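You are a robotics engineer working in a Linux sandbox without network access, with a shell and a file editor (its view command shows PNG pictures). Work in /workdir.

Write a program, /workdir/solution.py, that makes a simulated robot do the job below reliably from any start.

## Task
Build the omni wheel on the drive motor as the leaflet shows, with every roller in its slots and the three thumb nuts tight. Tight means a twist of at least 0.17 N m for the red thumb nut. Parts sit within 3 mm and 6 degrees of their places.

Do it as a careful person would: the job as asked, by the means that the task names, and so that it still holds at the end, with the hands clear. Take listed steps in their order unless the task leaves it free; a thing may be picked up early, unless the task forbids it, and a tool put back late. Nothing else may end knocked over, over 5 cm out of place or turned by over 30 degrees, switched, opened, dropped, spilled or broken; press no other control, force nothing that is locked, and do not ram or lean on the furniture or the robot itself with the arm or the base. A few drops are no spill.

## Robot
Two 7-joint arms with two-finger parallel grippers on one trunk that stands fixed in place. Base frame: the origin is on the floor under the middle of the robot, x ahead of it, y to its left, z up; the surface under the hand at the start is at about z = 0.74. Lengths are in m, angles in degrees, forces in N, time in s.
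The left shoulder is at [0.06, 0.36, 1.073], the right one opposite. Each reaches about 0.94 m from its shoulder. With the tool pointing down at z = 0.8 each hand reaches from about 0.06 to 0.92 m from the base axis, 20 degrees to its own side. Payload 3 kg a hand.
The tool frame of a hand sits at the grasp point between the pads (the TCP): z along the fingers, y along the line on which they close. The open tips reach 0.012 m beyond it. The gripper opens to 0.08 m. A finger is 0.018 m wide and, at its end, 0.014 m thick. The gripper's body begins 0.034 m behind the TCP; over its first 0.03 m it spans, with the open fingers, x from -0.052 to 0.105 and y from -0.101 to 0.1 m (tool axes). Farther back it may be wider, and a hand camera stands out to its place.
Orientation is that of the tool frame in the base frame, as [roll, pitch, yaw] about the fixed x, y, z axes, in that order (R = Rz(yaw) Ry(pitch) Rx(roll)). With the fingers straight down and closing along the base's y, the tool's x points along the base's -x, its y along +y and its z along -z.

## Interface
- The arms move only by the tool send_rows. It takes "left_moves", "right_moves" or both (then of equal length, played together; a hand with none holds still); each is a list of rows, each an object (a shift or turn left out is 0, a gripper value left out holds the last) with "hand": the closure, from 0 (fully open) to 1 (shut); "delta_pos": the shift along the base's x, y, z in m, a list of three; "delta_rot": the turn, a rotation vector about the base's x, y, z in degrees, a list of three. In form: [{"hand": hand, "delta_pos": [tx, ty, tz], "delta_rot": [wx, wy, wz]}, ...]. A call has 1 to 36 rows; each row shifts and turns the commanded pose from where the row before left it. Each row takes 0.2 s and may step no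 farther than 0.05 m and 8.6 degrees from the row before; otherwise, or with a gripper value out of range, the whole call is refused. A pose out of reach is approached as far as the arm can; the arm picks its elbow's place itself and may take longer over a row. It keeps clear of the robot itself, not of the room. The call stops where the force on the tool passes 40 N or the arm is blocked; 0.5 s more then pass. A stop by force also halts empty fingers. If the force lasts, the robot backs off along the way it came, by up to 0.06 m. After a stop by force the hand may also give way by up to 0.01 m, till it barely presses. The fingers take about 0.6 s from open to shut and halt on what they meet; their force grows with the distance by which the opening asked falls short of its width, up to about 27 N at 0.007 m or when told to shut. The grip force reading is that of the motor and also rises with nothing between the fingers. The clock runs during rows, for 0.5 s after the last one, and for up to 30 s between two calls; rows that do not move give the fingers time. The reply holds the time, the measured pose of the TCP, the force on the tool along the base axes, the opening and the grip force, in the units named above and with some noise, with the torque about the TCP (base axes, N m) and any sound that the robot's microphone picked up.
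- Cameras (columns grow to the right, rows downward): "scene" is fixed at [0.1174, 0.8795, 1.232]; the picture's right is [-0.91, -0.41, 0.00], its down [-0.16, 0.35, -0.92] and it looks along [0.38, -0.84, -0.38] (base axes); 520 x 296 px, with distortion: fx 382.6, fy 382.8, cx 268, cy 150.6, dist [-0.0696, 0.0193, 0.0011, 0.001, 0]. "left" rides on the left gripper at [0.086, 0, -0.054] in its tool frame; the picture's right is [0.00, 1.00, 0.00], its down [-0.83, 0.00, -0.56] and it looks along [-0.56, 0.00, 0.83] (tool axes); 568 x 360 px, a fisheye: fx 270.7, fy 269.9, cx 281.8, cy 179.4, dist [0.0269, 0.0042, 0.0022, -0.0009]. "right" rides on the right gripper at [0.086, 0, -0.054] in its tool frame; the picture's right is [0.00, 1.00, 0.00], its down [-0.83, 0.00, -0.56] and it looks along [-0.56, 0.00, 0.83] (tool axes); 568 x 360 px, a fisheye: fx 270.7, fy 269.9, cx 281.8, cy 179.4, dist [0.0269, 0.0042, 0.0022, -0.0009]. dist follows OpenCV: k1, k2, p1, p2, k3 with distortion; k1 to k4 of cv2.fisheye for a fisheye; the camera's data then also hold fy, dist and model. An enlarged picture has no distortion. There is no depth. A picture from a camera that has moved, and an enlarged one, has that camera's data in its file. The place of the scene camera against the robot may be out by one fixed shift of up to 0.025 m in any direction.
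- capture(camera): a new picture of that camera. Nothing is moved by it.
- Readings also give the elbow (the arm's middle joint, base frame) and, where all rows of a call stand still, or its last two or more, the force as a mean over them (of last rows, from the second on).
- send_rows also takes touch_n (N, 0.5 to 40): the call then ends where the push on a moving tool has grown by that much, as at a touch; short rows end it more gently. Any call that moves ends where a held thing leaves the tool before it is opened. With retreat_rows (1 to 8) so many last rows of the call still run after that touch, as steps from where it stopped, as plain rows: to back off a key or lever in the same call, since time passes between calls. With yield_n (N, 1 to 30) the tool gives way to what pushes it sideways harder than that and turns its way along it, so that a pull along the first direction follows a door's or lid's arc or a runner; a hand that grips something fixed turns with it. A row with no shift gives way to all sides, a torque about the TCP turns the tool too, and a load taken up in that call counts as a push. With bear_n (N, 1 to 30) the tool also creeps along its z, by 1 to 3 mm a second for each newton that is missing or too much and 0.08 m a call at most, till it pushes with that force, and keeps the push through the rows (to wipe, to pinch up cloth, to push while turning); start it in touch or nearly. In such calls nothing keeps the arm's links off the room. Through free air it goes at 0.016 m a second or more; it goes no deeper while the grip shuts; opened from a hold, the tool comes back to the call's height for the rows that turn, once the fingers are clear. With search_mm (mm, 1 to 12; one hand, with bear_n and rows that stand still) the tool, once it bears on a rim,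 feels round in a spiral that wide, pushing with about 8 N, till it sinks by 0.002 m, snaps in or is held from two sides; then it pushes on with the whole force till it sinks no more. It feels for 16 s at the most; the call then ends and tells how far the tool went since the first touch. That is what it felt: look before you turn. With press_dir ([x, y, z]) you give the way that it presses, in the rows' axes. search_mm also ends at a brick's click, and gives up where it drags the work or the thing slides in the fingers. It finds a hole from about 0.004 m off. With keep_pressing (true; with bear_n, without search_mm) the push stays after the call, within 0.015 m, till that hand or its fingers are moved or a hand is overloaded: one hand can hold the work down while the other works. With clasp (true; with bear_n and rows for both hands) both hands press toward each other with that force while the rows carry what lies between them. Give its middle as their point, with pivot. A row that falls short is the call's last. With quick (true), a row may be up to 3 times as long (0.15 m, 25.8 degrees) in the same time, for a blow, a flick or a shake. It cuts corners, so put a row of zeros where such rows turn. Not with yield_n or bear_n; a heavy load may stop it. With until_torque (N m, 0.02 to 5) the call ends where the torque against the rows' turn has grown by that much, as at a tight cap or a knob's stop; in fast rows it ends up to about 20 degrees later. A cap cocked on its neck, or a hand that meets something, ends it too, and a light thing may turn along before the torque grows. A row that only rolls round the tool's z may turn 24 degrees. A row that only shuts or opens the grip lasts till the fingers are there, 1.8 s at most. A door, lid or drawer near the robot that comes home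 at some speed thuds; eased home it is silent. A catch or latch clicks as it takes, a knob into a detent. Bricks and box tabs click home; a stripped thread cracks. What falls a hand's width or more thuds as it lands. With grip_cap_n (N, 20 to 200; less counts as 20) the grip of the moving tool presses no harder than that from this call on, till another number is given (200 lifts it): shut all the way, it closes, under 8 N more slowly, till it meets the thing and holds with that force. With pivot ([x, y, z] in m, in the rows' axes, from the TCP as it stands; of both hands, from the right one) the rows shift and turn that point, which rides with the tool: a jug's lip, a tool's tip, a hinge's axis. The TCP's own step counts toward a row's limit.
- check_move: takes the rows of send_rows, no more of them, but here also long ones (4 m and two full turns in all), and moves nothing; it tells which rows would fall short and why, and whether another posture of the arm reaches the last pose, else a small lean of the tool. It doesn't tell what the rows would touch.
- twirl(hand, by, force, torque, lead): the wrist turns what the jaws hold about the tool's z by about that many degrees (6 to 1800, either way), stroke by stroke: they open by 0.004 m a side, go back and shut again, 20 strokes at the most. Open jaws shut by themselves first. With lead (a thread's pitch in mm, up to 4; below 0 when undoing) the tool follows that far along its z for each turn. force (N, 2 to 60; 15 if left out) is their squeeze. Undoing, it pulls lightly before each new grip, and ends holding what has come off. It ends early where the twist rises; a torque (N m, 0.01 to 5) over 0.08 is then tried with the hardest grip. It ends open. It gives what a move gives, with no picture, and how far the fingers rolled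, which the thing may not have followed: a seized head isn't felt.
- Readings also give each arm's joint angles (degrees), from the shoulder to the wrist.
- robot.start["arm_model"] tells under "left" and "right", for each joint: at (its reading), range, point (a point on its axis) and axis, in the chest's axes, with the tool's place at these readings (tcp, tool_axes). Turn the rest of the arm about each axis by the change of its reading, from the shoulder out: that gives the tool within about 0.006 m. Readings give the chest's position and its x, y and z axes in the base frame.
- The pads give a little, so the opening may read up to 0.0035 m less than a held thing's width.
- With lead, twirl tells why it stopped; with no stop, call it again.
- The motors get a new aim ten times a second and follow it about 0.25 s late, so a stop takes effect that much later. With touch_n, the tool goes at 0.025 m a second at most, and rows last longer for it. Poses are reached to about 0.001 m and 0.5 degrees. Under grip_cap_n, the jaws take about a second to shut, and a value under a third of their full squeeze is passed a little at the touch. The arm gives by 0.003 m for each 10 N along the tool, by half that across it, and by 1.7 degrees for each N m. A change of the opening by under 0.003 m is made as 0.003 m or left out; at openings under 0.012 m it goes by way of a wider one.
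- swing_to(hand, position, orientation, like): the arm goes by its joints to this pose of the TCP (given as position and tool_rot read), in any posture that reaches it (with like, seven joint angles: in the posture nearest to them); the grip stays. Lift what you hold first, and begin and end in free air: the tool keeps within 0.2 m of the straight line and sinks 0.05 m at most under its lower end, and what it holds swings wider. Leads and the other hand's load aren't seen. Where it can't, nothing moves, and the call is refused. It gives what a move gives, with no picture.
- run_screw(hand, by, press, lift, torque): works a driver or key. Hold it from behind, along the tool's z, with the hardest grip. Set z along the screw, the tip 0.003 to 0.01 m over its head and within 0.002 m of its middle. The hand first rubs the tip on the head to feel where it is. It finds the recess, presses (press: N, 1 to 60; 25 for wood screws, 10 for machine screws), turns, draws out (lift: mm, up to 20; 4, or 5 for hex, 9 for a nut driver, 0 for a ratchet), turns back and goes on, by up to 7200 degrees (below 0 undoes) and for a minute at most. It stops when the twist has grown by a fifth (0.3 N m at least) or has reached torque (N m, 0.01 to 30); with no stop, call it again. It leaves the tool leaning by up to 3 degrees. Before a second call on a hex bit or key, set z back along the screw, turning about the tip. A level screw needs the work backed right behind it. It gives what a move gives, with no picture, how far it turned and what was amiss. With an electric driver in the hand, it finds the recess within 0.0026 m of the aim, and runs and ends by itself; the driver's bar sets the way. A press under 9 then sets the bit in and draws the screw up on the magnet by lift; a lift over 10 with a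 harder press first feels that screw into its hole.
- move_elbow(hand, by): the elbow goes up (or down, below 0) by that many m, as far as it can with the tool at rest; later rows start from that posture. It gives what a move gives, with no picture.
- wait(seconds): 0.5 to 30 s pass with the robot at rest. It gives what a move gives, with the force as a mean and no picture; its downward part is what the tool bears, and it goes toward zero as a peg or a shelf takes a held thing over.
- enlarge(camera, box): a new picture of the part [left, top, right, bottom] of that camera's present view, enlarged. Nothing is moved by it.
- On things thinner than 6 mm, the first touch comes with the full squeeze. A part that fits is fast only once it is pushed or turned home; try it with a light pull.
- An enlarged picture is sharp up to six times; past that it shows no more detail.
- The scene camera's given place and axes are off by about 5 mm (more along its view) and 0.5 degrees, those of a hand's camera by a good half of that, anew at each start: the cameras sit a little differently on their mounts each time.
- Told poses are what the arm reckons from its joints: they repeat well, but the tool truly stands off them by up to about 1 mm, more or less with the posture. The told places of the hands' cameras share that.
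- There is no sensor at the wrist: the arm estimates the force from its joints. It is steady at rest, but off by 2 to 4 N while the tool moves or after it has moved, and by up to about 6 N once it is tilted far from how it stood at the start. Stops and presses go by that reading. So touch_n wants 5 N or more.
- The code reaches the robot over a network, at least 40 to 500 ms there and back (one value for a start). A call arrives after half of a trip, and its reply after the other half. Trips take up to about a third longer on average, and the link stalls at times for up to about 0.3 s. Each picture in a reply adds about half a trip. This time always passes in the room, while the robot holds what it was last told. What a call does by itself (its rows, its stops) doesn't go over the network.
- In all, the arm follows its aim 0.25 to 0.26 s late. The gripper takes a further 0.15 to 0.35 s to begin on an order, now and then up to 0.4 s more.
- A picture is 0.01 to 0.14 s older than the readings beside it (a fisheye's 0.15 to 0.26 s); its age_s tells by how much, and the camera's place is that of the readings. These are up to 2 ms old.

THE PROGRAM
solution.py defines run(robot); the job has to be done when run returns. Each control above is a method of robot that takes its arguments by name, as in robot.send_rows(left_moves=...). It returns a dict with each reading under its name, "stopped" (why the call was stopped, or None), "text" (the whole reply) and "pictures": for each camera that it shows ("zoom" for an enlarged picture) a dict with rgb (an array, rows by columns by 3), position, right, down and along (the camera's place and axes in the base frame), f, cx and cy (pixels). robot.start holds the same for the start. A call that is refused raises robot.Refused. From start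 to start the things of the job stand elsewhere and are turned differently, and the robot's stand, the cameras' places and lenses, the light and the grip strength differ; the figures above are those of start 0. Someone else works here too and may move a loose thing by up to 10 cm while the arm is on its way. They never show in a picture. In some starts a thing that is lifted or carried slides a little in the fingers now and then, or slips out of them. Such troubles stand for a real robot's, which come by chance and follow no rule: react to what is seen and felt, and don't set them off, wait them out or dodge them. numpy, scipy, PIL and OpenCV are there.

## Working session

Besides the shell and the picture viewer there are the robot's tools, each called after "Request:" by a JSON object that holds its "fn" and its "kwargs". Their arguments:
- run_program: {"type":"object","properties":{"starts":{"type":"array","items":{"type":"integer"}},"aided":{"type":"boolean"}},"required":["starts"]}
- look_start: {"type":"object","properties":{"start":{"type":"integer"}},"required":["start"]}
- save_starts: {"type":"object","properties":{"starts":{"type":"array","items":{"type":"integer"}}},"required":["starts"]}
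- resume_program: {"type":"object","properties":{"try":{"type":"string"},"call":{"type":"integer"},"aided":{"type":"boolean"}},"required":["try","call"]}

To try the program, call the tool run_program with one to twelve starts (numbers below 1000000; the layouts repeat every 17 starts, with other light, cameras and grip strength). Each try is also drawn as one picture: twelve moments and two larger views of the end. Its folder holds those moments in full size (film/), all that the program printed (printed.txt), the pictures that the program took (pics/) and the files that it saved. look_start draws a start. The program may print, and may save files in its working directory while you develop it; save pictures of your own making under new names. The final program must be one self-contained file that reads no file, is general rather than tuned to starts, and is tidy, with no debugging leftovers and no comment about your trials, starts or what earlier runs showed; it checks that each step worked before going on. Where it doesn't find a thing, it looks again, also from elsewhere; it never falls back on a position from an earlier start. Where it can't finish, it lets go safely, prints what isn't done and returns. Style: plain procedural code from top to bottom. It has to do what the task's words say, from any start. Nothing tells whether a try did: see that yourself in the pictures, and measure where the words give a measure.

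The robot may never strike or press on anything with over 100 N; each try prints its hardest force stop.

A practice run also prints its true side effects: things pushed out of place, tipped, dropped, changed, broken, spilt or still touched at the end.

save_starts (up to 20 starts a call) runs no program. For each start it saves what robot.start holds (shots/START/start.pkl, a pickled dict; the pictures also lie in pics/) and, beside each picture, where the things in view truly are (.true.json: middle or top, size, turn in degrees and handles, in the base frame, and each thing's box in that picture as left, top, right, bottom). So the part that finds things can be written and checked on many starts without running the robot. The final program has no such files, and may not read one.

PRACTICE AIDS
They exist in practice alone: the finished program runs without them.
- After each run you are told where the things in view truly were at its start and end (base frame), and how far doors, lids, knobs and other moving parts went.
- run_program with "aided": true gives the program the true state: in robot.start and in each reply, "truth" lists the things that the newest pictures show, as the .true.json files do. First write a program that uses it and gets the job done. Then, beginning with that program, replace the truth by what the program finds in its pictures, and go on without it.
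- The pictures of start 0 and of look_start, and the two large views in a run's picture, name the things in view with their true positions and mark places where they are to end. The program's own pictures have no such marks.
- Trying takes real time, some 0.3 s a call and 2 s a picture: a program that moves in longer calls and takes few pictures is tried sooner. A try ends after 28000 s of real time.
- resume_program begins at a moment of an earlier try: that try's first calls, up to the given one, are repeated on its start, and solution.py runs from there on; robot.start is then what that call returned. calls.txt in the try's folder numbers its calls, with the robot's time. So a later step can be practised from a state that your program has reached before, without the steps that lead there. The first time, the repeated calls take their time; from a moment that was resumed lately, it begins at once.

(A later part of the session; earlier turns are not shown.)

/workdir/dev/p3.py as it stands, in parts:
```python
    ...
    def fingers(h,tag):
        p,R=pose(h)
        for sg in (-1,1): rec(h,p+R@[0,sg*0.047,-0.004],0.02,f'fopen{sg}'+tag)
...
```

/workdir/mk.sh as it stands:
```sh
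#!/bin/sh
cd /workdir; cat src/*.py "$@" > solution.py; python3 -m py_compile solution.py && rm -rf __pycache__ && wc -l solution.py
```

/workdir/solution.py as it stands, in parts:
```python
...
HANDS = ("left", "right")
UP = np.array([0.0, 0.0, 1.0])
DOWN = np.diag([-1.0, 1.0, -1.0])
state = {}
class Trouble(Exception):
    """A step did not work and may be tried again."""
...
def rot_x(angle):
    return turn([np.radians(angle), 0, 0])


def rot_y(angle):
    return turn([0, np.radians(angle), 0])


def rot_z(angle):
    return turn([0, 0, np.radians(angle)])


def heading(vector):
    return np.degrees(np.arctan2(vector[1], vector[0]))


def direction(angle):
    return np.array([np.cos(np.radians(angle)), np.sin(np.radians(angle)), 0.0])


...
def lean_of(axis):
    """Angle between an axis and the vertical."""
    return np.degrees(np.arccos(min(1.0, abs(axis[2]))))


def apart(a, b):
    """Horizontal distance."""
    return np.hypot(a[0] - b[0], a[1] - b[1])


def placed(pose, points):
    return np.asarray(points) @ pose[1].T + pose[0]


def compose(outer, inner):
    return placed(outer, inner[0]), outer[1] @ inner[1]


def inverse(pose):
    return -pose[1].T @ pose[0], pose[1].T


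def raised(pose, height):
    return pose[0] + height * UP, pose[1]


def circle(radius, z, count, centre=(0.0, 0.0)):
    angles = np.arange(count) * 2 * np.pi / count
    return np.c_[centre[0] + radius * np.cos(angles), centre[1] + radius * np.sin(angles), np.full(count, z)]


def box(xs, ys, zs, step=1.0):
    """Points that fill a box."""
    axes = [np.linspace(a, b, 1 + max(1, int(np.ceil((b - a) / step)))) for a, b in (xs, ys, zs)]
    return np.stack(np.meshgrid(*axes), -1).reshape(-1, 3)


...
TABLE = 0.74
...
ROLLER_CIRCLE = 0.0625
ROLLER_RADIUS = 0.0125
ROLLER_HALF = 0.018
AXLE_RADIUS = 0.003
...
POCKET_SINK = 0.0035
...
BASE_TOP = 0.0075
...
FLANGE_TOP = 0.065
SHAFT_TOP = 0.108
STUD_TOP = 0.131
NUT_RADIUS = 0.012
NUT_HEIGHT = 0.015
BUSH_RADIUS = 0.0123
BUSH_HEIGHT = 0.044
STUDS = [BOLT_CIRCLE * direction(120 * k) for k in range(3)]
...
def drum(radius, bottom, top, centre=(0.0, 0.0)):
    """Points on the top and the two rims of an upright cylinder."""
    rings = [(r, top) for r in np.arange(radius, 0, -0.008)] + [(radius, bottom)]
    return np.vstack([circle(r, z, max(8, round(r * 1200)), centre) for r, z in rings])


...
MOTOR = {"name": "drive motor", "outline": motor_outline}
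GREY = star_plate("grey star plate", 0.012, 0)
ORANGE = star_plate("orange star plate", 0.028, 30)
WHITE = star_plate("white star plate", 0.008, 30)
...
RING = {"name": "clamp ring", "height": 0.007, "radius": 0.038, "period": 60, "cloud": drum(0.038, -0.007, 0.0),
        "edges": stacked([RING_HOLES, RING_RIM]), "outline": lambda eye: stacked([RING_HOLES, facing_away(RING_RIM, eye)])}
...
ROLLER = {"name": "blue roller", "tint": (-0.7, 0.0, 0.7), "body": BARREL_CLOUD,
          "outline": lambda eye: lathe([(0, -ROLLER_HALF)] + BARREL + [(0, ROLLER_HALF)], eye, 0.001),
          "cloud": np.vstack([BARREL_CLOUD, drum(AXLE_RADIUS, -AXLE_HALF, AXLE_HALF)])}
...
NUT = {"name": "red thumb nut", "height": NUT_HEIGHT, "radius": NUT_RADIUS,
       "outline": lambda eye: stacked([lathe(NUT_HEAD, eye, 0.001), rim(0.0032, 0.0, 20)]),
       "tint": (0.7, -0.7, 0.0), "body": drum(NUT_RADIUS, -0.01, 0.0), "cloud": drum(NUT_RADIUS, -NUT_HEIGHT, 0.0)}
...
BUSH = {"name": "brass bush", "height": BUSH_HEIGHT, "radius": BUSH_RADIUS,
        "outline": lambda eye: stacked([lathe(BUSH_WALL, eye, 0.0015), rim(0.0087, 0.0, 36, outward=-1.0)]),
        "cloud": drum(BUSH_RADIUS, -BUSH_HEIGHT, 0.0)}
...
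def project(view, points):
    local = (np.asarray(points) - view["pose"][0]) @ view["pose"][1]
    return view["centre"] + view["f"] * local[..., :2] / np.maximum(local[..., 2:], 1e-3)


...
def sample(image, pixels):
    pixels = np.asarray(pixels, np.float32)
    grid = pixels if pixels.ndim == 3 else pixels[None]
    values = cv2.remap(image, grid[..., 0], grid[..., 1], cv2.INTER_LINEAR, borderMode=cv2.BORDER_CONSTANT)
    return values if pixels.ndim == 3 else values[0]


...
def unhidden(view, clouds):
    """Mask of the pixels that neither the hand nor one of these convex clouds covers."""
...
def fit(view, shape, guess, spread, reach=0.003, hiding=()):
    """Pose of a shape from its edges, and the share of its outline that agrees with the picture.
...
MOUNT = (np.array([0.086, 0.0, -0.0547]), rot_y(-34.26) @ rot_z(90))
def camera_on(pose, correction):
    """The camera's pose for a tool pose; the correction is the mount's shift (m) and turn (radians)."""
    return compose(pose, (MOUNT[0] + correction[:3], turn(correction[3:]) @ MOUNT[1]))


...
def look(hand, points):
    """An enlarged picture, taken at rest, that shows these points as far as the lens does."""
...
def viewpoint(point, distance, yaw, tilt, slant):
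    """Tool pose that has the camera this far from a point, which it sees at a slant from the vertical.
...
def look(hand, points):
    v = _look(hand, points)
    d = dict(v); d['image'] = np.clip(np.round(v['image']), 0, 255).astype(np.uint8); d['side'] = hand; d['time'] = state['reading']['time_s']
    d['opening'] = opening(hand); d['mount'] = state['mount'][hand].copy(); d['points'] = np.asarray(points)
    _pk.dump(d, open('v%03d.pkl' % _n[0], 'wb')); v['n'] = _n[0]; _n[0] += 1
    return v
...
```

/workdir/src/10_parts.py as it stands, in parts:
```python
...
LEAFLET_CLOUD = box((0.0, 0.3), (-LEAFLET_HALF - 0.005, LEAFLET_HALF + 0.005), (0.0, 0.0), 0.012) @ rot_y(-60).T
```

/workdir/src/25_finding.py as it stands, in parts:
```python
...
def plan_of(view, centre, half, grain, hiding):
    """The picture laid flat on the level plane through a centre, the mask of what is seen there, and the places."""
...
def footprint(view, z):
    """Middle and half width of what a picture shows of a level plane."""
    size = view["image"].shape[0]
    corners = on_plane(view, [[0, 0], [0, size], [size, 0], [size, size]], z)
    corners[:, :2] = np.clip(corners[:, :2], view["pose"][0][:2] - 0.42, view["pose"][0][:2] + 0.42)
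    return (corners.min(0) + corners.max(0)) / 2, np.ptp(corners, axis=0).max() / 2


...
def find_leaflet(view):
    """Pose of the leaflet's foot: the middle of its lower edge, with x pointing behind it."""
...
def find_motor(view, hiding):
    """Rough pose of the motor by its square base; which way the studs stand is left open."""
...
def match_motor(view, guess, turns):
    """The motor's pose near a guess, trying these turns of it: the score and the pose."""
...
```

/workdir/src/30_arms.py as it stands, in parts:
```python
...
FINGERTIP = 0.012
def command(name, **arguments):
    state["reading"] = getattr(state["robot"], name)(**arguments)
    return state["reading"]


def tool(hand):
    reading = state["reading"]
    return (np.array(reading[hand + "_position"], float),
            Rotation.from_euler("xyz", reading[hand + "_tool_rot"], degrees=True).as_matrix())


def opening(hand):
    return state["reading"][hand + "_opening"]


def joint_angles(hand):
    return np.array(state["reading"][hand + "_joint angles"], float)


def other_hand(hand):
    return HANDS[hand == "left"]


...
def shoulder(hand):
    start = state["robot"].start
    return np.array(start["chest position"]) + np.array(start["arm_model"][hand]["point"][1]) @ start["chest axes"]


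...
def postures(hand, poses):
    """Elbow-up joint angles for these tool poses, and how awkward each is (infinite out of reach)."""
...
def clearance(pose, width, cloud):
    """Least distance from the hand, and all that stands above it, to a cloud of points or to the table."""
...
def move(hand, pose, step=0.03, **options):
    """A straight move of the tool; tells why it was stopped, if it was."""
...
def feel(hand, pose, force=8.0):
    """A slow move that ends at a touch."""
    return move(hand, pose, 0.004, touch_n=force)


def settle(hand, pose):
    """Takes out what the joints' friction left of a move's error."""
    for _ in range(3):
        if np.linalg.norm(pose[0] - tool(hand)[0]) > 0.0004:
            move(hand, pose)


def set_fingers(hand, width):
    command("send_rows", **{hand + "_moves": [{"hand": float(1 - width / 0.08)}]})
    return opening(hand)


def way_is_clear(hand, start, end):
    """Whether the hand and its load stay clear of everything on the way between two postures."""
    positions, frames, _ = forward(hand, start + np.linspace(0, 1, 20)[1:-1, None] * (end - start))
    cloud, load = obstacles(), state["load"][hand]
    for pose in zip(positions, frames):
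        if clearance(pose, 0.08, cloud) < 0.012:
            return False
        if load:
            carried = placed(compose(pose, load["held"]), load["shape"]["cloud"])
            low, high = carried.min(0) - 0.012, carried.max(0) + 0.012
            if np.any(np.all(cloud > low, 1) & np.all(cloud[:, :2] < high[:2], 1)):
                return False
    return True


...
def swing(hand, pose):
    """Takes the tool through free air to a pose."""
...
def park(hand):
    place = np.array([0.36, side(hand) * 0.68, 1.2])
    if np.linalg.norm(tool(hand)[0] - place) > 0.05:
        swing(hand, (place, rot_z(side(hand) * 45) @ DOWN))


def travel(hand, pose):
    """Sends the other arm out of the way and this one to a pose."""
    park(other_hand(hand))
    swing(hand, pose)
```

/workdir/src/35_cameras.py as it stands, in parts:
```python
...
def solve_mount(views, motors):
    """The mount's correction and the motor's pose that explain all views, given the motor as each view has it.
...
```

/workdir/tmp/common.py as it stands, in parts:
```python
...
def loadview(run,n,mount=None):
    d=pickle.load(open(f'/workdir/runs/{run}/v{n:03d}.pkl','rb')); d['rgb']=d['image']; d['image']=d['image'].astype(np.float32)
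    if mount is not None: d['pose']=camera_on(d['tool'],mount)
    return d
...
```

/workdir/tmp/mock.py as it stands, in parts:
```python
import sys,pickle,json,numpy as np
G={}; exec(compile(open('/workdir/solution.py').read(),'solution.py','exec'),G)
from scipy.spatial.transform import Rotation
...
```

```bash
cd /workdir && sed -i 's/if clearance(pose, 0.08, cloud) < 0.012:/if clearance(pose, opening(hand), cloud) < 0.012:/' src/30_arms.py && cat > src/40_scene.py <<'E'
# ---------------------------------------------------------------- what is known of the table

SHAPES = (ORANGE, GREY, WHITE, RING, ROLLER, NUT, BUSH)
MOTOR_CLOUDS = ([box((-0.065, 0.065), (-0.065, 0.065), (0.0, BASE_TOP), 0.01), drum(0.04, BASE_TOP, FLANGE_TOP),
                 drum(0.008, FLANGE_TOP, SHAFT_TOP)] + [drum(0.003, FLANGE_TOP, STUD_TOP, stud) for stud in STUDS])


def cloud_of(thing):
    return placed(thing["pose"], thing["shape"]["cloud"])


def fixed_clouds(hand="right"):
    """The leaflet, the motor and what is mounted on it, where this arm reckons them to be."""
    if not state["motor"]:
        return []
    motor = state["motor"][hand]
    return ([placed(state["leaflet"], LEAFLET_CLOUD)] + [placed(motor, cloud) for cloud in MOTOR_CLOUDS]
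            + [placed(motor, cloud_of(part)) for part in state["built"]])


def obstacles(hand, without=()):
    columns = [drum(0.085, TABLE, shoulder(arm)[2] + 0.08, shoulder(arm)) for arm in HANDS]
    loose = [cloud_of(thing) for thing in state["things"] if not any(thing is other for other in without)]
    return np.vstack(columns + fixed_clouds(hand) + loose)


def standing_over(hand, z):
    """What may hide something at this height from the cameras."""
    return [np.maximum(cloud, [-9, -9, z]) for cloud in fixed_clouds(hand) if cloud[:, 2].max() > z + 0.003]


def loose(shape):
    return [thing for thing in state["things"] if thing["shape"] is shape]


def take_note(hand, view, shapes):
    """Brings the list of loose things of these shapes up to date with a picture."""
    size = view["image"].shape[0]
    for shape in shapes:
        hiding = standing_over(hand, TABLE + shape["height"]) + fixed_clouds(hand)[:1]
        if shape in (NUT, BUSH):
            hiding += [cloud_of(thing) for thing in loose(ORANGE)]
        try:
            poses = (find_flat if "edges" in shape else find_small)(view, shape, hiding)
        except Trouble:
            continue
        seen = unhidden(view, hiding)
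        for thing in loose(shape):
            replaced = any("edges" in shape or apart(pose[0], thing["pose"][0]) < 0.016 for pose in poses)
            if replaced or sample(seen, np.clip(project(view, cloud_of(thing)), 0, size)).all():
                forget(thing)
        state["things"] += [{"shape": shape, "pose": pose} for pose in poses]


def forget(thing):
    state["things"] = [other for other in state["things"] if other is not thing]


def note_bare_table(view):
    """Keeps the places that show nothing but table top, as spots to set things aside."""
    grain = 0.005
    centre, half = footprint(view, TABLE)
    image, seen, places = plan_of(view, centre, half, grain, ())
    shares = image / (image.sum(2, keepdims=True) + 1)
    usual = np.median(image[seen > 0], 0)
    wood = (np.abs(shares - usual / usual.sum()).sum(2) < 0.09) & (image.sum(2) > 0.6 * usual.sum()) & (seen > 0)
    bare = cv2.erode(wood.astype(np.uint8), np.ones((17, 17), np.uint8), borderValue=0)
    state["bare"] += list(places[::6, ::6][bare[::6, ::6] > 0])


def overview(hand, x, y, height=0.58, far=0.34):
    """A picture of the table from high over a place."""
    frame = rot_y(22) @ DOWN
    swing(hand, (np.array([x, y, TABLE + height]) - frame @ MOUNT[0], frame))
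    set_fingers(hand, 0.08)
    return look(hand, box((x - 0.28, x + far), (y - 0.3, y + 0.3), (TABLE, TABLE)))


def survey(shapes, shift=(0.0, 0.0)):
    """Looks over the whole table for things of these shapes."""
    for hand, y in (("left", 0.42), ("right", 0.03), ("right", -0.33)):
        park(other_hand(hand))
        view = overview(hand, 0.44 + shift[0], y + shift[1])
        take_note(hand, view, shapes)
        note_bare_table(view)


def find_motor_and_leaflet():
    park("left")
    for x, y, height in ((0.44, 0.05, 0.58), (0.5, -0.05, 0.52), (0.4, 0.12, 0.5), (0.46, -0.15, 0.58)):
        view = overview("right", x, y, height, 0.5)
        leaflet = find_leaflet(view)
        motor = leaflet and find_motor(view, [placed(leaflet, LEAFLET_CLOUD)])
        if motor:
            state.update(leaflet=leaflet, motor={hand: motor for hand in HANDS})
            return
    raise Trouble("the motor and the leaflet were not found")


def calibrate(hand, spin):
    """Finds how the camera sits on this hand, and the motor's place, from four views of the motor."""
    motor = state["motor"]["right"]
    middle, yaws = motor[0] + 0.07 * UP, np.arange(-180, 180, 15)
    joints, awkward = postures(hand, [viewpoint(middle, 0.25, yaw, 0, 27) for yaw in yaws])
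    views = []
    for wrist, tilt in ((40, 0), (-45, 0), (-130, 0), (-90, 28)):
        yaw = yaws[np.argmin(np.abs(joints[:, 6] - wrist - spin) + 100 * awkward)]
        travel(hand, viewpoint(middle, 0.25, yaw, tilt, 27 - 0.6 * tilt))
        views.append(look(hand, motor[0] + np.vstack([circle(0.092, 0, 12), circle(0.035, STUD_TOP, 12)])))
    options = [[match_motor(view, motor, (angle - 2, angle, angle + 2)) for view in views] for angle in (0, 90, 180, 270)]
    best = max(options, key=lambda option: sum(score for score, _ in option))
    poses = [fit([view], MOTOR, guess, (0.003, 0.005, 0.4, 2))[0] for view, (_, guess) in zip(views, best)]
    correction, motor, quality = solve_mount(views, poses)
    if quality < 0.45:
        raise Trouble("the %s camera's views of the motor do not agree" % hand)
    state["mount"][hand] = correction
    state["motor"].update({arm: motor for arm in (HANDS if hand == "right" else (hand,))})


E
cat > src/50_planning.py <<'E'
# ---------------------------------------------------------------- choosing grips

HOVER = 0.11


def hold(grip, width, gap, penalty=0.0, mounts=True):
    """A way to hold a thing: the tool's pose in the thing's frame, the width between the pads and the opening around it."""
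    return {"held": inverse(grip), "width": width, "gap": gap, "penalty": penalty, "mounts": mounts}


def from_above(tip, tilt):
    """A tool pose, leaning away from its camera by a tilt, whose lowest fingertip corner is as deep as this point."""
    frame = rot_y(tilt) @ DOWN
    return np.array(tip) + 0.009 * abs(np.sin(np.radians(tilt))) * UP - FINGERTIP * frame[:, 2], frame


def plate_holds(shape, depth, tilts):
    """The pads wedge into two gaps, between the hub and the arms that flank the gap between them."""
    return [hold(compose((np.zeros(3), rot_z(shape["gaps_at"])),
                         from_above((0.034 - 0.003 * np.tan(np.radians(tilt)), 0, -depth), tilt)), 0.072, 0.08, tilt / 60)
            for tilt in tilts]


def spins(step):
    return [(rot_z(angle), 0.0) for angle in range(0, 360, step)]


END_GRIP = (np.array([-FINGERTIP - AXLE_RADIUS - 0.0012, 0, 0]), rot_y(90) @ rot_z(90))
GREY.update(turns=spins(60), holds=plate_holds(GREY, 0.0105, (14, 24)))
ORANGE.update(turns=spins(60), holds=plate_holds(ORANGE, 0.012, (0, 14, 24)))
WHITE.update(turns=spins(60), holds=plate_holds(WHITE, 0.0065, (0, 10)))
RING.update(turns=spins(60), holds=[hold(compose((np.zeros(3), rot_z(angle)), from_above((0, 0, -0.0055), tilt)),
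                                         0.076, 0.08, tilt / 60) for angle in (0, 30) for tilt in (0, 15, -15, 30)])
BUSH.update(turns=spins(15), holds=[hold(from_above((0, 0, -0.009 - tilt / 8000), tilt), 2 * BUSH_RADIUS, 0.036, tilt / 60, tilt < 20)
                                    for tilt in (0, 15, 30, 42)])
NUT.update(turns=spins(15), holds=[hold(from_above((0, 0, -0.009 - abs(tilt) / 12000), tilt), 2 * NUT_RADIUS, 0.034,
                                        abs(tilt) / 60, tilt == 0) for tilt in (0, 20, -20, 36)])
ROLLER.update(turns=[(rot_x(flip) @ rot_z(roll), abs(roll) / 50) for flip in (0, 180) for roll in (0, 8, -8, 18, -18, 30, -30)],
              holds=[hold(END_GRIP, 2 * ROLLER_HALF, 0.046)]
              + [hold(compose((np.zeros(3), rot_y(-90)), from_above((0, 0, -0.004 - abs(tilt) / 10000), tilt)),
                      2 * ROLLER_RADIUS, 0.034, abs(tilt) / 60, False) for tilt in (0, 15, -15, 30)])


def tool_at(pose, held):
    """The tool's pose that has a held thing at this pose."""
    return compose(pose, inverse(held))


def backed(pose, distance):
    return pose[0] - distance * pose[1][:, 2], pose[1]


def variants(shape, pose):
    return [((pose[0], pose[1] @ frame), penalty) for frame, penalty in shape["turns"]]


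def reach_costs(hand, poses, hovers):
    joints, awkward = postures(hand, poses + hovers)
    wrist = np.abs(joints[:len(poses), 6] - joint_angles(hand)[6]) / 900
    return awkward[:len(poses)] + 0.5 * awkward[len(poses):] + wrist


def least_costly(costs, extra):
    """The lowest sum of a cost and its dearer extra, which is worked out only where it can matter; and its number."""
    best = (np.inf, None)
    for number in np.argsort(costs):
        if costs[number] >= best[0]:
            break
        total = costs[number] + extra(number)
        if total < best[0]:
            best = (total, number)
    return best


def best_pick(hand, thing, way, cloud):
    """Cost of the best pick of a thing with this hold, and the thing's pose turned to suit it."""
    options = variants(thing["shape"], thing["pose"])
    poses = [tool_at(pose, way["held"]) for pose, _ in options]
    costs = reach_costs(hand, poses, [backed(pose, HOVER) for pose in poses]) + [penalty for _, penalty in options]
    screens = np.vstack(standing_over(hand, TABLE + 0.04))

    def cramped(number):
        room = clearance(poses[number], way["gap"], cloud)
        eye = placed(backed(poses[number], HOVER), MOUNT[0])
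        ray = eye - thing["pose"][0]
        beside = screens - thing["pose"][0] - np.outer(np.clip((screens[:, 2] - thing["pose"][0][2]) / ray[2], 0, 1), ray)
        hidden = np.linalg.norm(beside, axis=1).min() < 0.015
        return np.inf if room < 0.002 or hidden else max(0.0, 1 - room / 0.004) + 0.3 * max(0.0, 1 - room / 0.012)

    cost, number = least_costly(costs, cramped)
    return cost, number is not None and options[number][0]


def release_height(pose, gap, cloud, most):
    """How far over a pose the hand has to stay to be clear of everything; infinite if that is more than the most."""
    height = 0.0
    while height <= most:
        room = clearance(raised(pose, height), gap, cloud)
        if room >= 0.0008:
            return height
        height += max(0.0003, 0.0008 - room)
    return np.inf


def best_seat(hand, shape, way, seats, cloud):
    """Cost of the best way to set a thing with this hold on one of the seats, its pose there, and that seat's number."""
    options = [(pose, penalty, number) for number, seat in enumerate(seats) for pose, penalty in variants(shape, seat)]
    poses = [tool_at(pose, way["held"]) for pose, _, _ in options]
    costs = reach_costs(hand, poses, [raised(pose, 0.1) for pose in poses]) + [option[1] for option in options]
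    leaflet = fixed_clouds(hand)[0]

    def cramped(number):
        near_leaflet = clearance(poses[number], way["gap"], leaflet) < 0.008
        return np.inf if near_leaflet else 60 * release_height(poses[number], way["gap"], cloud, shape["drop"])

    cost, number = least_costly(costs, cramped)
    return (cost,) + ((None, None) if number is None else options[number][::2])


def plan(things, seats_for, mounting):
    """The best hand, thing, hold and seat, or None. seats_for gives the seats as a hand reckons them."""
    best, seatings = None, {}
    for hand in HANDS:
        parked = tool(hand)[0][2] > 1.15
        for thing in things:
            cloud = obstacles(hand, [thing])
            for kind, way in enumerate(thing["shape"]["holds"]):
                if mounting and not way["mounts"]:
                    continue
                if (hand, kind) not in seatings:
                    seatings[hand, kind] = best_seat(hand, thing["shape"], way, seats_for(hand), cloud)
                cost = (seatings[hand, kind][0] + way["penalty"] + 0.3 * parked
                        + 2 * min(0.25, apart(thing["pose"][0], state["motor"][hand][0])))
                if cost < (best["cost"] if best else np.inf):
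                    pick_cost, pose = best_pick(hand, thing, way, cloud)
                    if cost + pick_cost < (best["cost"] if best else np.inf):
                        best = {"cost": cost + pick_cost, "hand": hand, "thing": thing, "way": way, "pose": pose,
                                "seat": seatings[hand, kind][1], "number": seatings[hand, kind][2]}
    return best


E
cat > src/60_handling.py <<'E'
# ---------------------------------------------------------------- picking and placing

def around(shape, pose, margin=0.012):
    """The corners of a box around a thing, to frame a picture."""
    cloud = placed(pose, shape["cloud"])
    return box(*zip(cloud.min(0) - [margin, margin, 0], cloud.max(0) + [margin, margin, 0]))


def turned_by(first, second):
    return np.degrees(Rotation.from_matrix(first[1] @ second[1].T).magnitude())


def refit(hand, views, shape, guess, spread, reach):
    return fit(views, shape, guess, spread, reach, standing_over(hand, placed(guess, shape["cloud"])[:, 2].max()))


def locate(hand, thing, guess, views):
    """Takes one more picture of a loose thing and gives its pose; if it is not there, looks around and gives up."""
    shape = thing["shape"]
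    views.append(look(hand, around(shape, guess)))
    try:
        pose, quality = refit(hand, views, shape, guess, (0.004, 0.004, shape["sway"], 8), 0.006 if len(views) == 1 else 0.002)
    except Trouble:
        quality = 0.0
    if quality > 0.5:
        thing["pose"] = pose
        return pose
    forget(thing)
    if len(views) > 1:
        move(hand, backed(tool(hand), 0.08))
    look_around(hand, guess[0], [shape])
    raise Trouble("the %s is not where it was" % shape["name"])


def look_around(hand, place, shapes):
    """Brings the things near a place up to date."""
    yaws = np.arange(-180, 180, 30)
    poses = [viewpoint(np.r_[place[:2], TABLE], 0.36, yaw, 20, 8) for yaw in yaws]
    joints, awkward = postures(hand, poses)
    travel(hand, poses[np.argmin(awkward + np.abs(joints[:, 6] - joint_angles(hand)[6]) / 300)])
    take_note(hand, look(hand, circle(0.19, TABLE, 12, place)), shapes)


def pick(choice):
    """Takes a loose thing in the chosen way and lifts it."""
    hand, thing, way = choice["hand"], choice["thing"], choice["way"]
    shape, views = thing["shape"], []
    travel(hand, backed(tool_at(choice["pose"], way["held"]), HOVER))
    set_fingers(hand, way["gap"])
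    pose = choice["pose"]
    for distance in (0.035, 0.0):
        pose = locate(hand, thing, pose, views)
        grip = tool_at(pose, way["held"])
        if clearance(grip, way["gap"], obstacles(hand, [thing])) < 0.001:
            move(hand, backed(grip, HOVER))
            raise Trouble("there is no room to grip the %s that way" % shape["name"])
        if move(hand, backed(grip, distance), 0.015) if distance else feel(hand, grip):
            move(hand, backed(grip, HOVER))
            raise Trouble("the fingers met something over the %s" % shape["name"])
    settle(hand, grip)
    width = set_fingers(hand, 0.0)
    if not -0.005 < width - way["width"] < 0.004:
        set_fingers(hand, way["gap"])
        move(hand, backed(grip, HOVER))
        raise Trouble("the grip on the %s closed to %.1f mm" % (shape["name"], 1000 * width))
    forget(thing)
    state["load"][hand] = {"shape": shape, "held": compose(inverse(tool(hand)), pose), "way": way, "width": width}
    move(hand, raised(tool(hand), 0.008), 0.004)
    move(hand, backed(raised(grip, 0.008), HOVER))


def check_load(hand):
    load = state["load"][hand]
    if opening(hand) < load["width"] - 0.004:
        state["load"][hand] = None
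        raise Trouble("the %s slipped out of the fingers" % load["shape"]["name"])


def measure_load(hand, more=()):
    """Sees how the thing lies in the fingers. The picture shows more points too, and is returned."""
    load = state["load"][hand]
    guess = compose(tool(hand), load["held"])
    view = look(hand, np.vstack([around(load["shape"], guess, 0.004), *more]))
    check_load(hand)
    pose, quality = fit([view], load["shape"], compose(view["tool"], load["held"]), (0.002, 0.002, 4, 3), 0.003)
    if quality < 0.4:
        raise Trouble("the %s is not seen well in the fingers" % load["shape"]["name"])
    load["held"] = compose(inverse(view["tool"]), pose)
    return view


def let_go(hand):
    way = state["load"][hand]["way"]
    set_fingers(hand, way["gap"])
    state["load"][hand] = None
    move(hand, raised(tool(hand), 0.012), 0.006)


def lower(hand, seat, entry):
    """Brings the load down onto its seat, which it begins to enter this far above; tells how far over it it stays."""
    load = state["load"][hand]
    for height in (entry + 0.016, entry + 0.004):
        goal = tool_at(seat, load["held"])
        if height > entry + 0.01:
            stopped = move(hand, raised(goal, height), 0.012)
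            measure_load(hand)
        else:
            stopped = feel(hand, raised(goal, height))
        if stopped:
            return height
    settle(hand, raised(goal, height))
    drop = release_height(goal, load["way"]["gap"], obstacles(hand), load["shape"]["drop"] + 0.004)
    if not np.isfinite(drop):
        return height
    feel(hand, raised(goal, drop))
    check_load(hand)
    return tool(hand)[0][2] - goal[0][2] - drop


E
cat > src/70_steps.py <<'E'
# ---------------------------------------------------------------- the steps of the leaflet

def level(z, angle=0.0, centre=(0.0, 0.0)):
    return np.r_[centre[:2], z], rot_z(angle)


def roller_seats(plate):
    """The six roller places of a mounted plate, in the motor's frame."""
    angles = plate["shape"]["gaps_at"] + 60 * np.arange(6)
    return [compose(plate["pose"], (ROLLER_CIRCLE * direction(angle) - POCKET_SINK * UP, rot_z(angle + 90) @ rot_y(90)))
            for angle in angles]


def inspect(hand, shape, seat):
    """Looks at a part on the wheel; gives its pose and how well that fits the picture."""
    view = look(hand, around(shape, seat))
    return refit(hand, [view], shape, seat, (0.002, 0.003, 3, 3), 0.003)


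def put_on(shape, seats, entry):
    """Mounts one part of this shape on one of the seats, given in the motor's frame. Returns that seat's number."""
    choice = plan(loose(shape), lambda hand: [compose(state["motor"][hand], seat) for seat in seats], True)
    if not choice:
        raise Trouble("no way was found to mount a %s" % shape["name"])
    hand, seat = choice["hand"], choice["seat"]
    pick(choice)
    travel(hand, raised(tool_at(seat, choice["way"]["held"]), max(entry + 0.035, TABLE + STUD_TOP + 0.04 - seat[0][2])))
    if shape is ROLLER:
        plate = [part for part in state["built"] if "gaps_at" in part["shape"]][-1]
        guess = compose(state["motor"][hand], plate["pose"])
        view = measure_load(hand, [placed(guess, circle(0.06, 0.0, 12))])
        hiding = standing_over(hand, guess[0][2]) + [placed(compose(view["tool"], state["load"][hand]["held"]), ROLLER["cloud"])]
        pose, quality = fit([view], plate["shape"], guess, (0.001, 0.0005, 0.3, 1.5), 0.002, hiding)
        if quality > 0.5:
            seat = compose(pose, compose(inverse(guess), seat))
            plate["pose"] = compose(inverse(state["motor"][hand]), pose)
    else:
        measure_load(hand)
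    short = lower(hand, seat, entry)
    if shape is NUT:
        return hand, seat, choice["number"]
    let_go(hand)
    move(hand, raised(tool(hand), 0.075))
    pose, quality = inspect(hand, shape, seat)
    state["built"].append({"shape": shape, "pose": compose(inverse(state["motor"][hand]), pose if "gaps_at" in shape else seat)})
    return hand, seat, choice["number"]


BUSH["drop"], GREY["drop"], ORANGE["drop"], WHITE["drop"], RING["drop"], ROLLER["drop"], NUT["drop"] = 0.014, 0.002, 0.002, 0.011, 0.003, 0.004, 0.002
for _s in (GREY, ORANGE, WHITE, RING): _s["sway"] = 2
E
sed -i 's/cloud, load = obstacles(), state\["load"\]\[hand\]/cloud, load = obstacles(hand), state["load"][hand]/' src/30_arms.py
cat > dev/hooks.py <<'E'

import pickle as _pk, os as _os, base64 as _b64, zlib as _z, time as _t
np.set_printoptions(precision=1, suppress=True, linewidth=200)
_n = [0]; _calls = [0]; _log = open('log.txt', 'w')
def say(*a):
    print('%6.1f c%d' % (state['reading']['time_s'], _calls[0]), *a, file=_log, flush=True)
def _wrap(name):
    def deco(f):
        old = globals()[name]
        globals()[name] = lambda *a, **k: f(old, *a, **k)
    return deco
def _rel(p, q):
    return '%s mm %s deg' % ((p[0] - q[0]) * 1000, Rotation.from_matrix(p[1] @ q[1].T).as_rotvec(degrees=True))
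@_wrap('look')
def _(old, hand, points):
    v = old(hand, points); _calls[0] += 1
    d = dict(v); d['image'] = np.clip(np.round(v['image']), 0, 255).astype(np.uint8); d['side'] = hand; d['time'] = state['reading']['time_s']
    d['opening'] = opening(hand); d['mount'] = state['mount'][hand].copy(); d['points'] = np.asarray(points); d['state'] = _snap(False)
    d['image'] = cv2.imencode('.png', d['image'])[1]
    _pk.dump(d, open('v%03d.pkl' % _n[0], 'wb')); v['n'] = _n[0]; _n[0] += 1
    return v
@_wrap('command')
def _(old, name, **k):
    try: r = old(name, **k)
    except Exception as e:
        say('REFUSED', name, e); raise
    _calls[0] += 1
    if r['stopped'] or name == 'twirl' or 'search_mm' in k or 'ound' in r['text'] or 'hear' in r['text']:
        say('  !', name, r['stopped'], '|', ' / '.join(l for l in r['text'].split('\n') if not l.startswith(('left_', 'right_', 'chest', 'time_s'))))
    return r
@_wrap('fit')
def _(old, views, shape, guess, *a, **k):
    p, q = old(views, shape, guess, *a, **k)
    if not _quiet[0]:
        say('  fit v%s %s q=%.2f' % (views[-1].get('n'), shape['name'], q), _rel(p, guess))
        _pk.dump((shape['name'], guess, p, q), open('f%03d.pkl' % views[-1].get('n'), 'ab'))
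    return p, q
_quiet = [0]
@_wrap('take_note')
def _(old, hand, view, shapes):
    _quiet[0] = 1
    try: old(hand, view, shapes)
    finally: _quiet[0] = 0
    say('note v%d' % view['n'], [(s['colour'], len(loose(s))) for s in shapes])
@_wrap('feel')
def _(old, hand, pose, *a, **k):
    r = old(hand, pose, *a, **k); say('  feel', _rel(tool(hand), pose), 'F', state['reading'][hand + '_wrist_force']); return r
@_wrap('settle')
def _(old, hand, pose):
    c = _calls[0]; old(hand, pose)
    if _calls[0] > c: say('  settle', _calls[0] - c, _rel(tool(hand), pose))
@_wrap('set_fingers')
def _(old, hand, w):
    r = old(hand, w)
    if w == 0: say('  shut', r, state['reading'][hand + '_gripper_force'], state['reading'][hand + '_wrist_force'])
    return r
@_wrap('pick')
def _(old, c):
    g = tool_at(c['pose'], c['way']['held'])
    say('PICK', c['thing']['shape']['name'], c['hand'], 'cost %.2f' % c['cost'], c['pose'][0] * 1000, 'lean %.0f yaw %.0f' % (lean_of(g[1][:, 2]), heading(-g[1][:, 0])), 'seat', c['number'], 'w', c['way']['width'], postures(c['hand'], [g])[0][0].round())
    return old(c)
@_wrap('lower')
def _(old, hand, seat, entry):
    r = old(hand, seat, entry); l = state['load'][hand]
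    say('  lowered short %.1f' % (r * 1000), 'load-seat', _rel(compose(tool(hand), l['held']), seat), 'held', _rel(l['held'], l['way']['held'])); return r
_SH = {s['name']: s for s in SHAPES}
def _conv(x, to):
    if isinstance(x, dict):
        if to and x.get('name') in _SH and 'outline' in x: return '@' + x['name']
        return {k: _conv(v, to) for k, v in x.items()}
    if isinstance(x, list): return [_conv(v, to) for v in x]
    if not to and isinstance(x, str) and x.startswith('@'): return _SH[x[1:]]
    return x
def _snap(full=True):
    s = _conv({k: v for k, v in state.items() if k not in ('robot', 'reading') and (full or k != 'bare')}, True)
    if full:
        st = state['robot'].start
        s['_start'] = {k: st[k] for k in ('arm_model', 'chest position', 'chest axes')}
        s['_start']['pictures'] = {h: dict(st['pictures'][h], rgb=np.zeros(st['pictures'][h]['rgb'].shape[:2] + (0,))) for h in HANDS}
    return s
def checkpoint(tag):
    _pk.dump(_snap(), open('c%04d.pkl' % _calls[0], 'wb')); say('CHECKPOINT', tag)
def restore(robot, blob, calls):
    s = _conv(_pk.loads(_z.decompress(_b64.b64decode(blob))), False)
    reading = dict(robot.start); robot.start.update(s.pop('_start')); _calls[0] = calls
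    state.update(s, robot=robot, reading=reading)
    command('wait', seconds=0.5)
E
cat > dev/t1.py <<'E'
def attempt(f, *a):
    for k in range(3):
        try: return f(*a)
        except Trouble as e:
            say('TROUBLE', e)
            if any(state['load'].values()): raise
    raise Trouble('gave up')
def run(robot):
    state.update(robot=robot, reading=robot.start, mount={h: np.zeros(6) for h in HANDS}, load={h: None for h in HANDS},
                 motor={}, things=[], built=[], bare=[])
    rows=[{'delta_pos':[0,0,0.04]}]*4
    command('send_rows',left_moves=rows,right_moves=rows)
    find_motor_and_leaflet()
    for h in ('right','left'):
        calibrate(h,0); say('CAL',h,state['mount'][h][:3]*1000,np.degrees(state['mount'][h][3:]),state['motor'][h][0]*1000,heading(state['motor'][h][1][:,0]))
    survey(SHAPES); checkpoint('survey')
    z=FLANGE_TOP
    attempt(put_on,BUSH,[level(z+BUSH_HEIGHT)],STUD_TOP-z); checkpoint('bush')
    for sh in (GREY,ORANGE,WHITE,RING):
        attempt(put_on,sh,[level(z+sh['height'])],STUD_TOP-z); z+=sh['height']; checkpoint(sh['name'])
        if sh in (GREY,ORANGE):
            plate=state['built'][-1]; free=list(range(6))
            while free:
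                n=attempt(put_on,ROLLER,[roller_seats(plate)[k] for k in free],0.016)[2]; free.pop(n); checkpoint('roller')
    h,seat,n=attempt(put_on,NUT,[level(STUD_TOP+NUT_HEIGHT,0,s) for s in STUDS],0.0); checkpoint('nut on stud')
E
python3 - <<'E'
s=open('/workdir/tmp/common.py').read()
s=s.replace("d['rgb']=d['image'];","d['rgb']=d['image']=d['image'] if d['image'].ndim==3 else cv2.imdecode(d['image'],1); d['n']=n;")
open('/workdir/tmp/common.py','w').write(s)
E
./mk.sh dev/hooks.py dev/t1.py
cat > tmp/plan_test.py <<'E'
import sys,time,pickle,json,os
os.chdir('/workdir/tmp/junk')
exec(compile(open('/workdir/solution.py').read(),'solution.py','exec'))
class R: pass
for s in map(int,sys.argv[1:]):
    r=R(); r.start=pickle.load(open(f'/workdir/shots/{s}/start.pkl','rb'))
    state.update(robot=r, reading=r.start, mount={h: np.zeros(6) for h in HANDS}, load={h: None for h in HANDS},motor={}, things=[], built=[], bare=[])
    V=[]
    for n in (2,0,1):
        d=pickle.load(open(f'/workdir/runs/009_start{s}/v{n:03d}.pkl','rb')); d['image']=d['image'].astype(np.float32); d['n']=n; h=d['side']
        C=pickle.load(open('/workdir/tmp/cal.pkl','rb')); d['pose']=camera_on(d['tool'],C[s,h][0]); V.append(d)
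    state['leaflet']=find_leaflet(V[0]); state['motor']={h:C[s,h][1] for h in HANDS}
    for v in V: take_note(v['side'],v,SHAPES); note_bare_table(v)
    pickle.dump(_snap(),open(f'../world{s}.pkl','wb'))
    out=f"{s} {[len(loose(x)) for x in SHAPES]} bare {len(state['bare'])}: "
    def go(sh,seats):
        global out
        t=time.time(); c=plan(loose(sh),lambda h:[compose(state['motor'][h],x) for x in seats],True)
        if not c: out+=f" [{sh['colour']} NONE {[t['pose'][0][:2].round(2).tolist() for t in loose(sh)]}]".replace('array',''); state['built'].append(dict(shape=sh,pose=seats[0])); return 0
        out+=f" {sh['colour'][:2]}{c['hand'][0].upper()}{c['cost']:.1f}/{lean_of(tool_at(c['pose'],c['way']['held'])[1][:,2]):.0f}/{lean_of(tool_at(c['seat'],c['way']['held'])[1][:,2]):.0f}"+(f"({time.time()-t:.0f}s)" if time.time()-t>2 else '')
        forget(c['thing']); state['built'].append(dict(shape=sh,pose=seats[c['number']])); return c['number']
    z=FLANGE_TOP; go(BUSH,[level(z+BUSH_HEIGHT)])
    for sh in (GREY,ORANGE,WHITE,RING):
        z+=sh['height']; go(sh,[level(z)])
        if sh in (GREY,ORANGE):
            seats=roller_seats(state['built'][-1])
            while seats: seats.pop(go(ROLLER,seats))
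    seats=[level(z+NUT_HEIGHT,0,x) for x in STUDS]
    while seats: seats.pop(go(NUT,seats))
    print(out)
E
cd tmp; time python3 plan_test.py 3 9 13
```

```text
1342 solution.py
3 [1, 1, 1, 1, 12, 3, 1] bare 198:  brR0.5/1/0 grR1.0/14/14 blR0.4/9/0 blL0.5/4/0 blR0.5/5/0 blL0.5/4/0 blR0.6/6/0 blR0.6/6/0 orR0.4/0/0 blL0.6/4/0 blL0.6/2/0 blR0.6/12/0 blR0.7/5/0 blR1.7/34/0 blR1.8/34/0 whL1.3/0/0 meL0.4/15/15 reR0.5/3/0 reR0.5/2/0 [red NONE [[0.58, 0.01]]]
9 [1, 1, 1, 1, 12, 3, 1] bare 155:  brL0.3/1/0 grR1.0/14/14 blR0.5/5/0 blL0.5/5/0 blR0.6/0/0 blL0.6/5/0 blR0.7/4/0 blR0.7/12/0 orL0.5/0/0 blR0.9/17/0 blL1.0/6/0 blL0.6/7/0 blL1.1/23/0 [blue NONE [[0.42, -0.02], [0.55, -0.02]]] [blue NONE [[0.42, -0.02], [0.55, -0.02]]] whL1.6/10/10 meL0.5/15/15 reL0.4/1/0 reL0.5/3/0 reL0.5/4/0
13 [1, 1, 1, 1, 12, 3, 1] bare 183:  [brass NONE [[0.22, 0.45]]] grR1.0/13/14 blL0.4/5/0 blR0.4/4/0 blR0.5/4/0 blR0.6/9/0 blL0.6/6/0 blR0.6/10/0 orL0.5/0/0 blL0.7/5/0 blR0.7/7/0 blL0.8/13/0 blL1.0/15/0 blR1.1/5/0 [blue NONE [[0.27, 0.2]]] whL1.3/0/0 meR0.3/16/15 reR0.5/3/0 reL0.5/0/0 [red NONE [[0.29, -0.28]]]
real	1m30.116s
user	1m28.882s
sys	0m0.745s
```

```bash
cd /workdir && ls && ls src dev tmp runs | head -120 && wc -l src/*.py dev/*.py && cat mk.sh
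```

```text
dev
mk.sh
pics
runs
shots
solution.py
src
start0
tmp
dev:
base.py
c1.py
hooks.py
kin.py
p1.py
p2.py
p3.py
p4.py
t1.py

runs:
002_start1
003_start3
004_start11
005_start11
006_start0
006_start16
006_start8
007_start0
007_start1
008_start1
009_start1
009_start10
009_start11
009_start12
009_start13
009_start14
009_start2
009_start3
009_start6
009_start9

src:
00_head.py
10_parts.py
20_vision.py
25_finding.py
30_arms.py
35_cameras.py
40_scene.py
50_planning.py
60_handling.py
70_steps.py

tmp:
a.py
b.py
cal.pkl
cal.py
common.py
det.py
dims.py
ef.py
geo.py
grey_r.png
h_r.png
junk
leaf1.png
leaf2.png
m0.png
m1.png
m2.png
mock.py
mont.py
orange_r.png
plan_test.py
r_r.png
sheet.py
sheet0.png
sheet1.png
sheet2.png
white.pkl
white_r.png
world13.pkl
world3.pkl
world9.pkl
   89 src/00_head.py
  158 src/10_parts.py
  127 src/20_vision.py
  159 src/25_finding.py
  188 src/30_arms.py
   80 src/35_cameras.py
  119 src/40_scene.py
  141 src/50_planning.py
  119 src/60_handling.py
   50 src/70_steps.py
   62 dev/base.py
   26 dev/c1.py
   87 dev/hooks.py
   34 dev/kin.py
   17 dev/p1.py
   28 dev/p2.py
   55 dev/p3.py
   27 dev/p4.py
   25 dev/t1.py
 1591 total
#!/bin/sh
cd /workdir; cat src/*.py "$@" > solution.py; python3 -m py_compile solution.py && rm -rf __pycache__ && wc -l solution.py
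```

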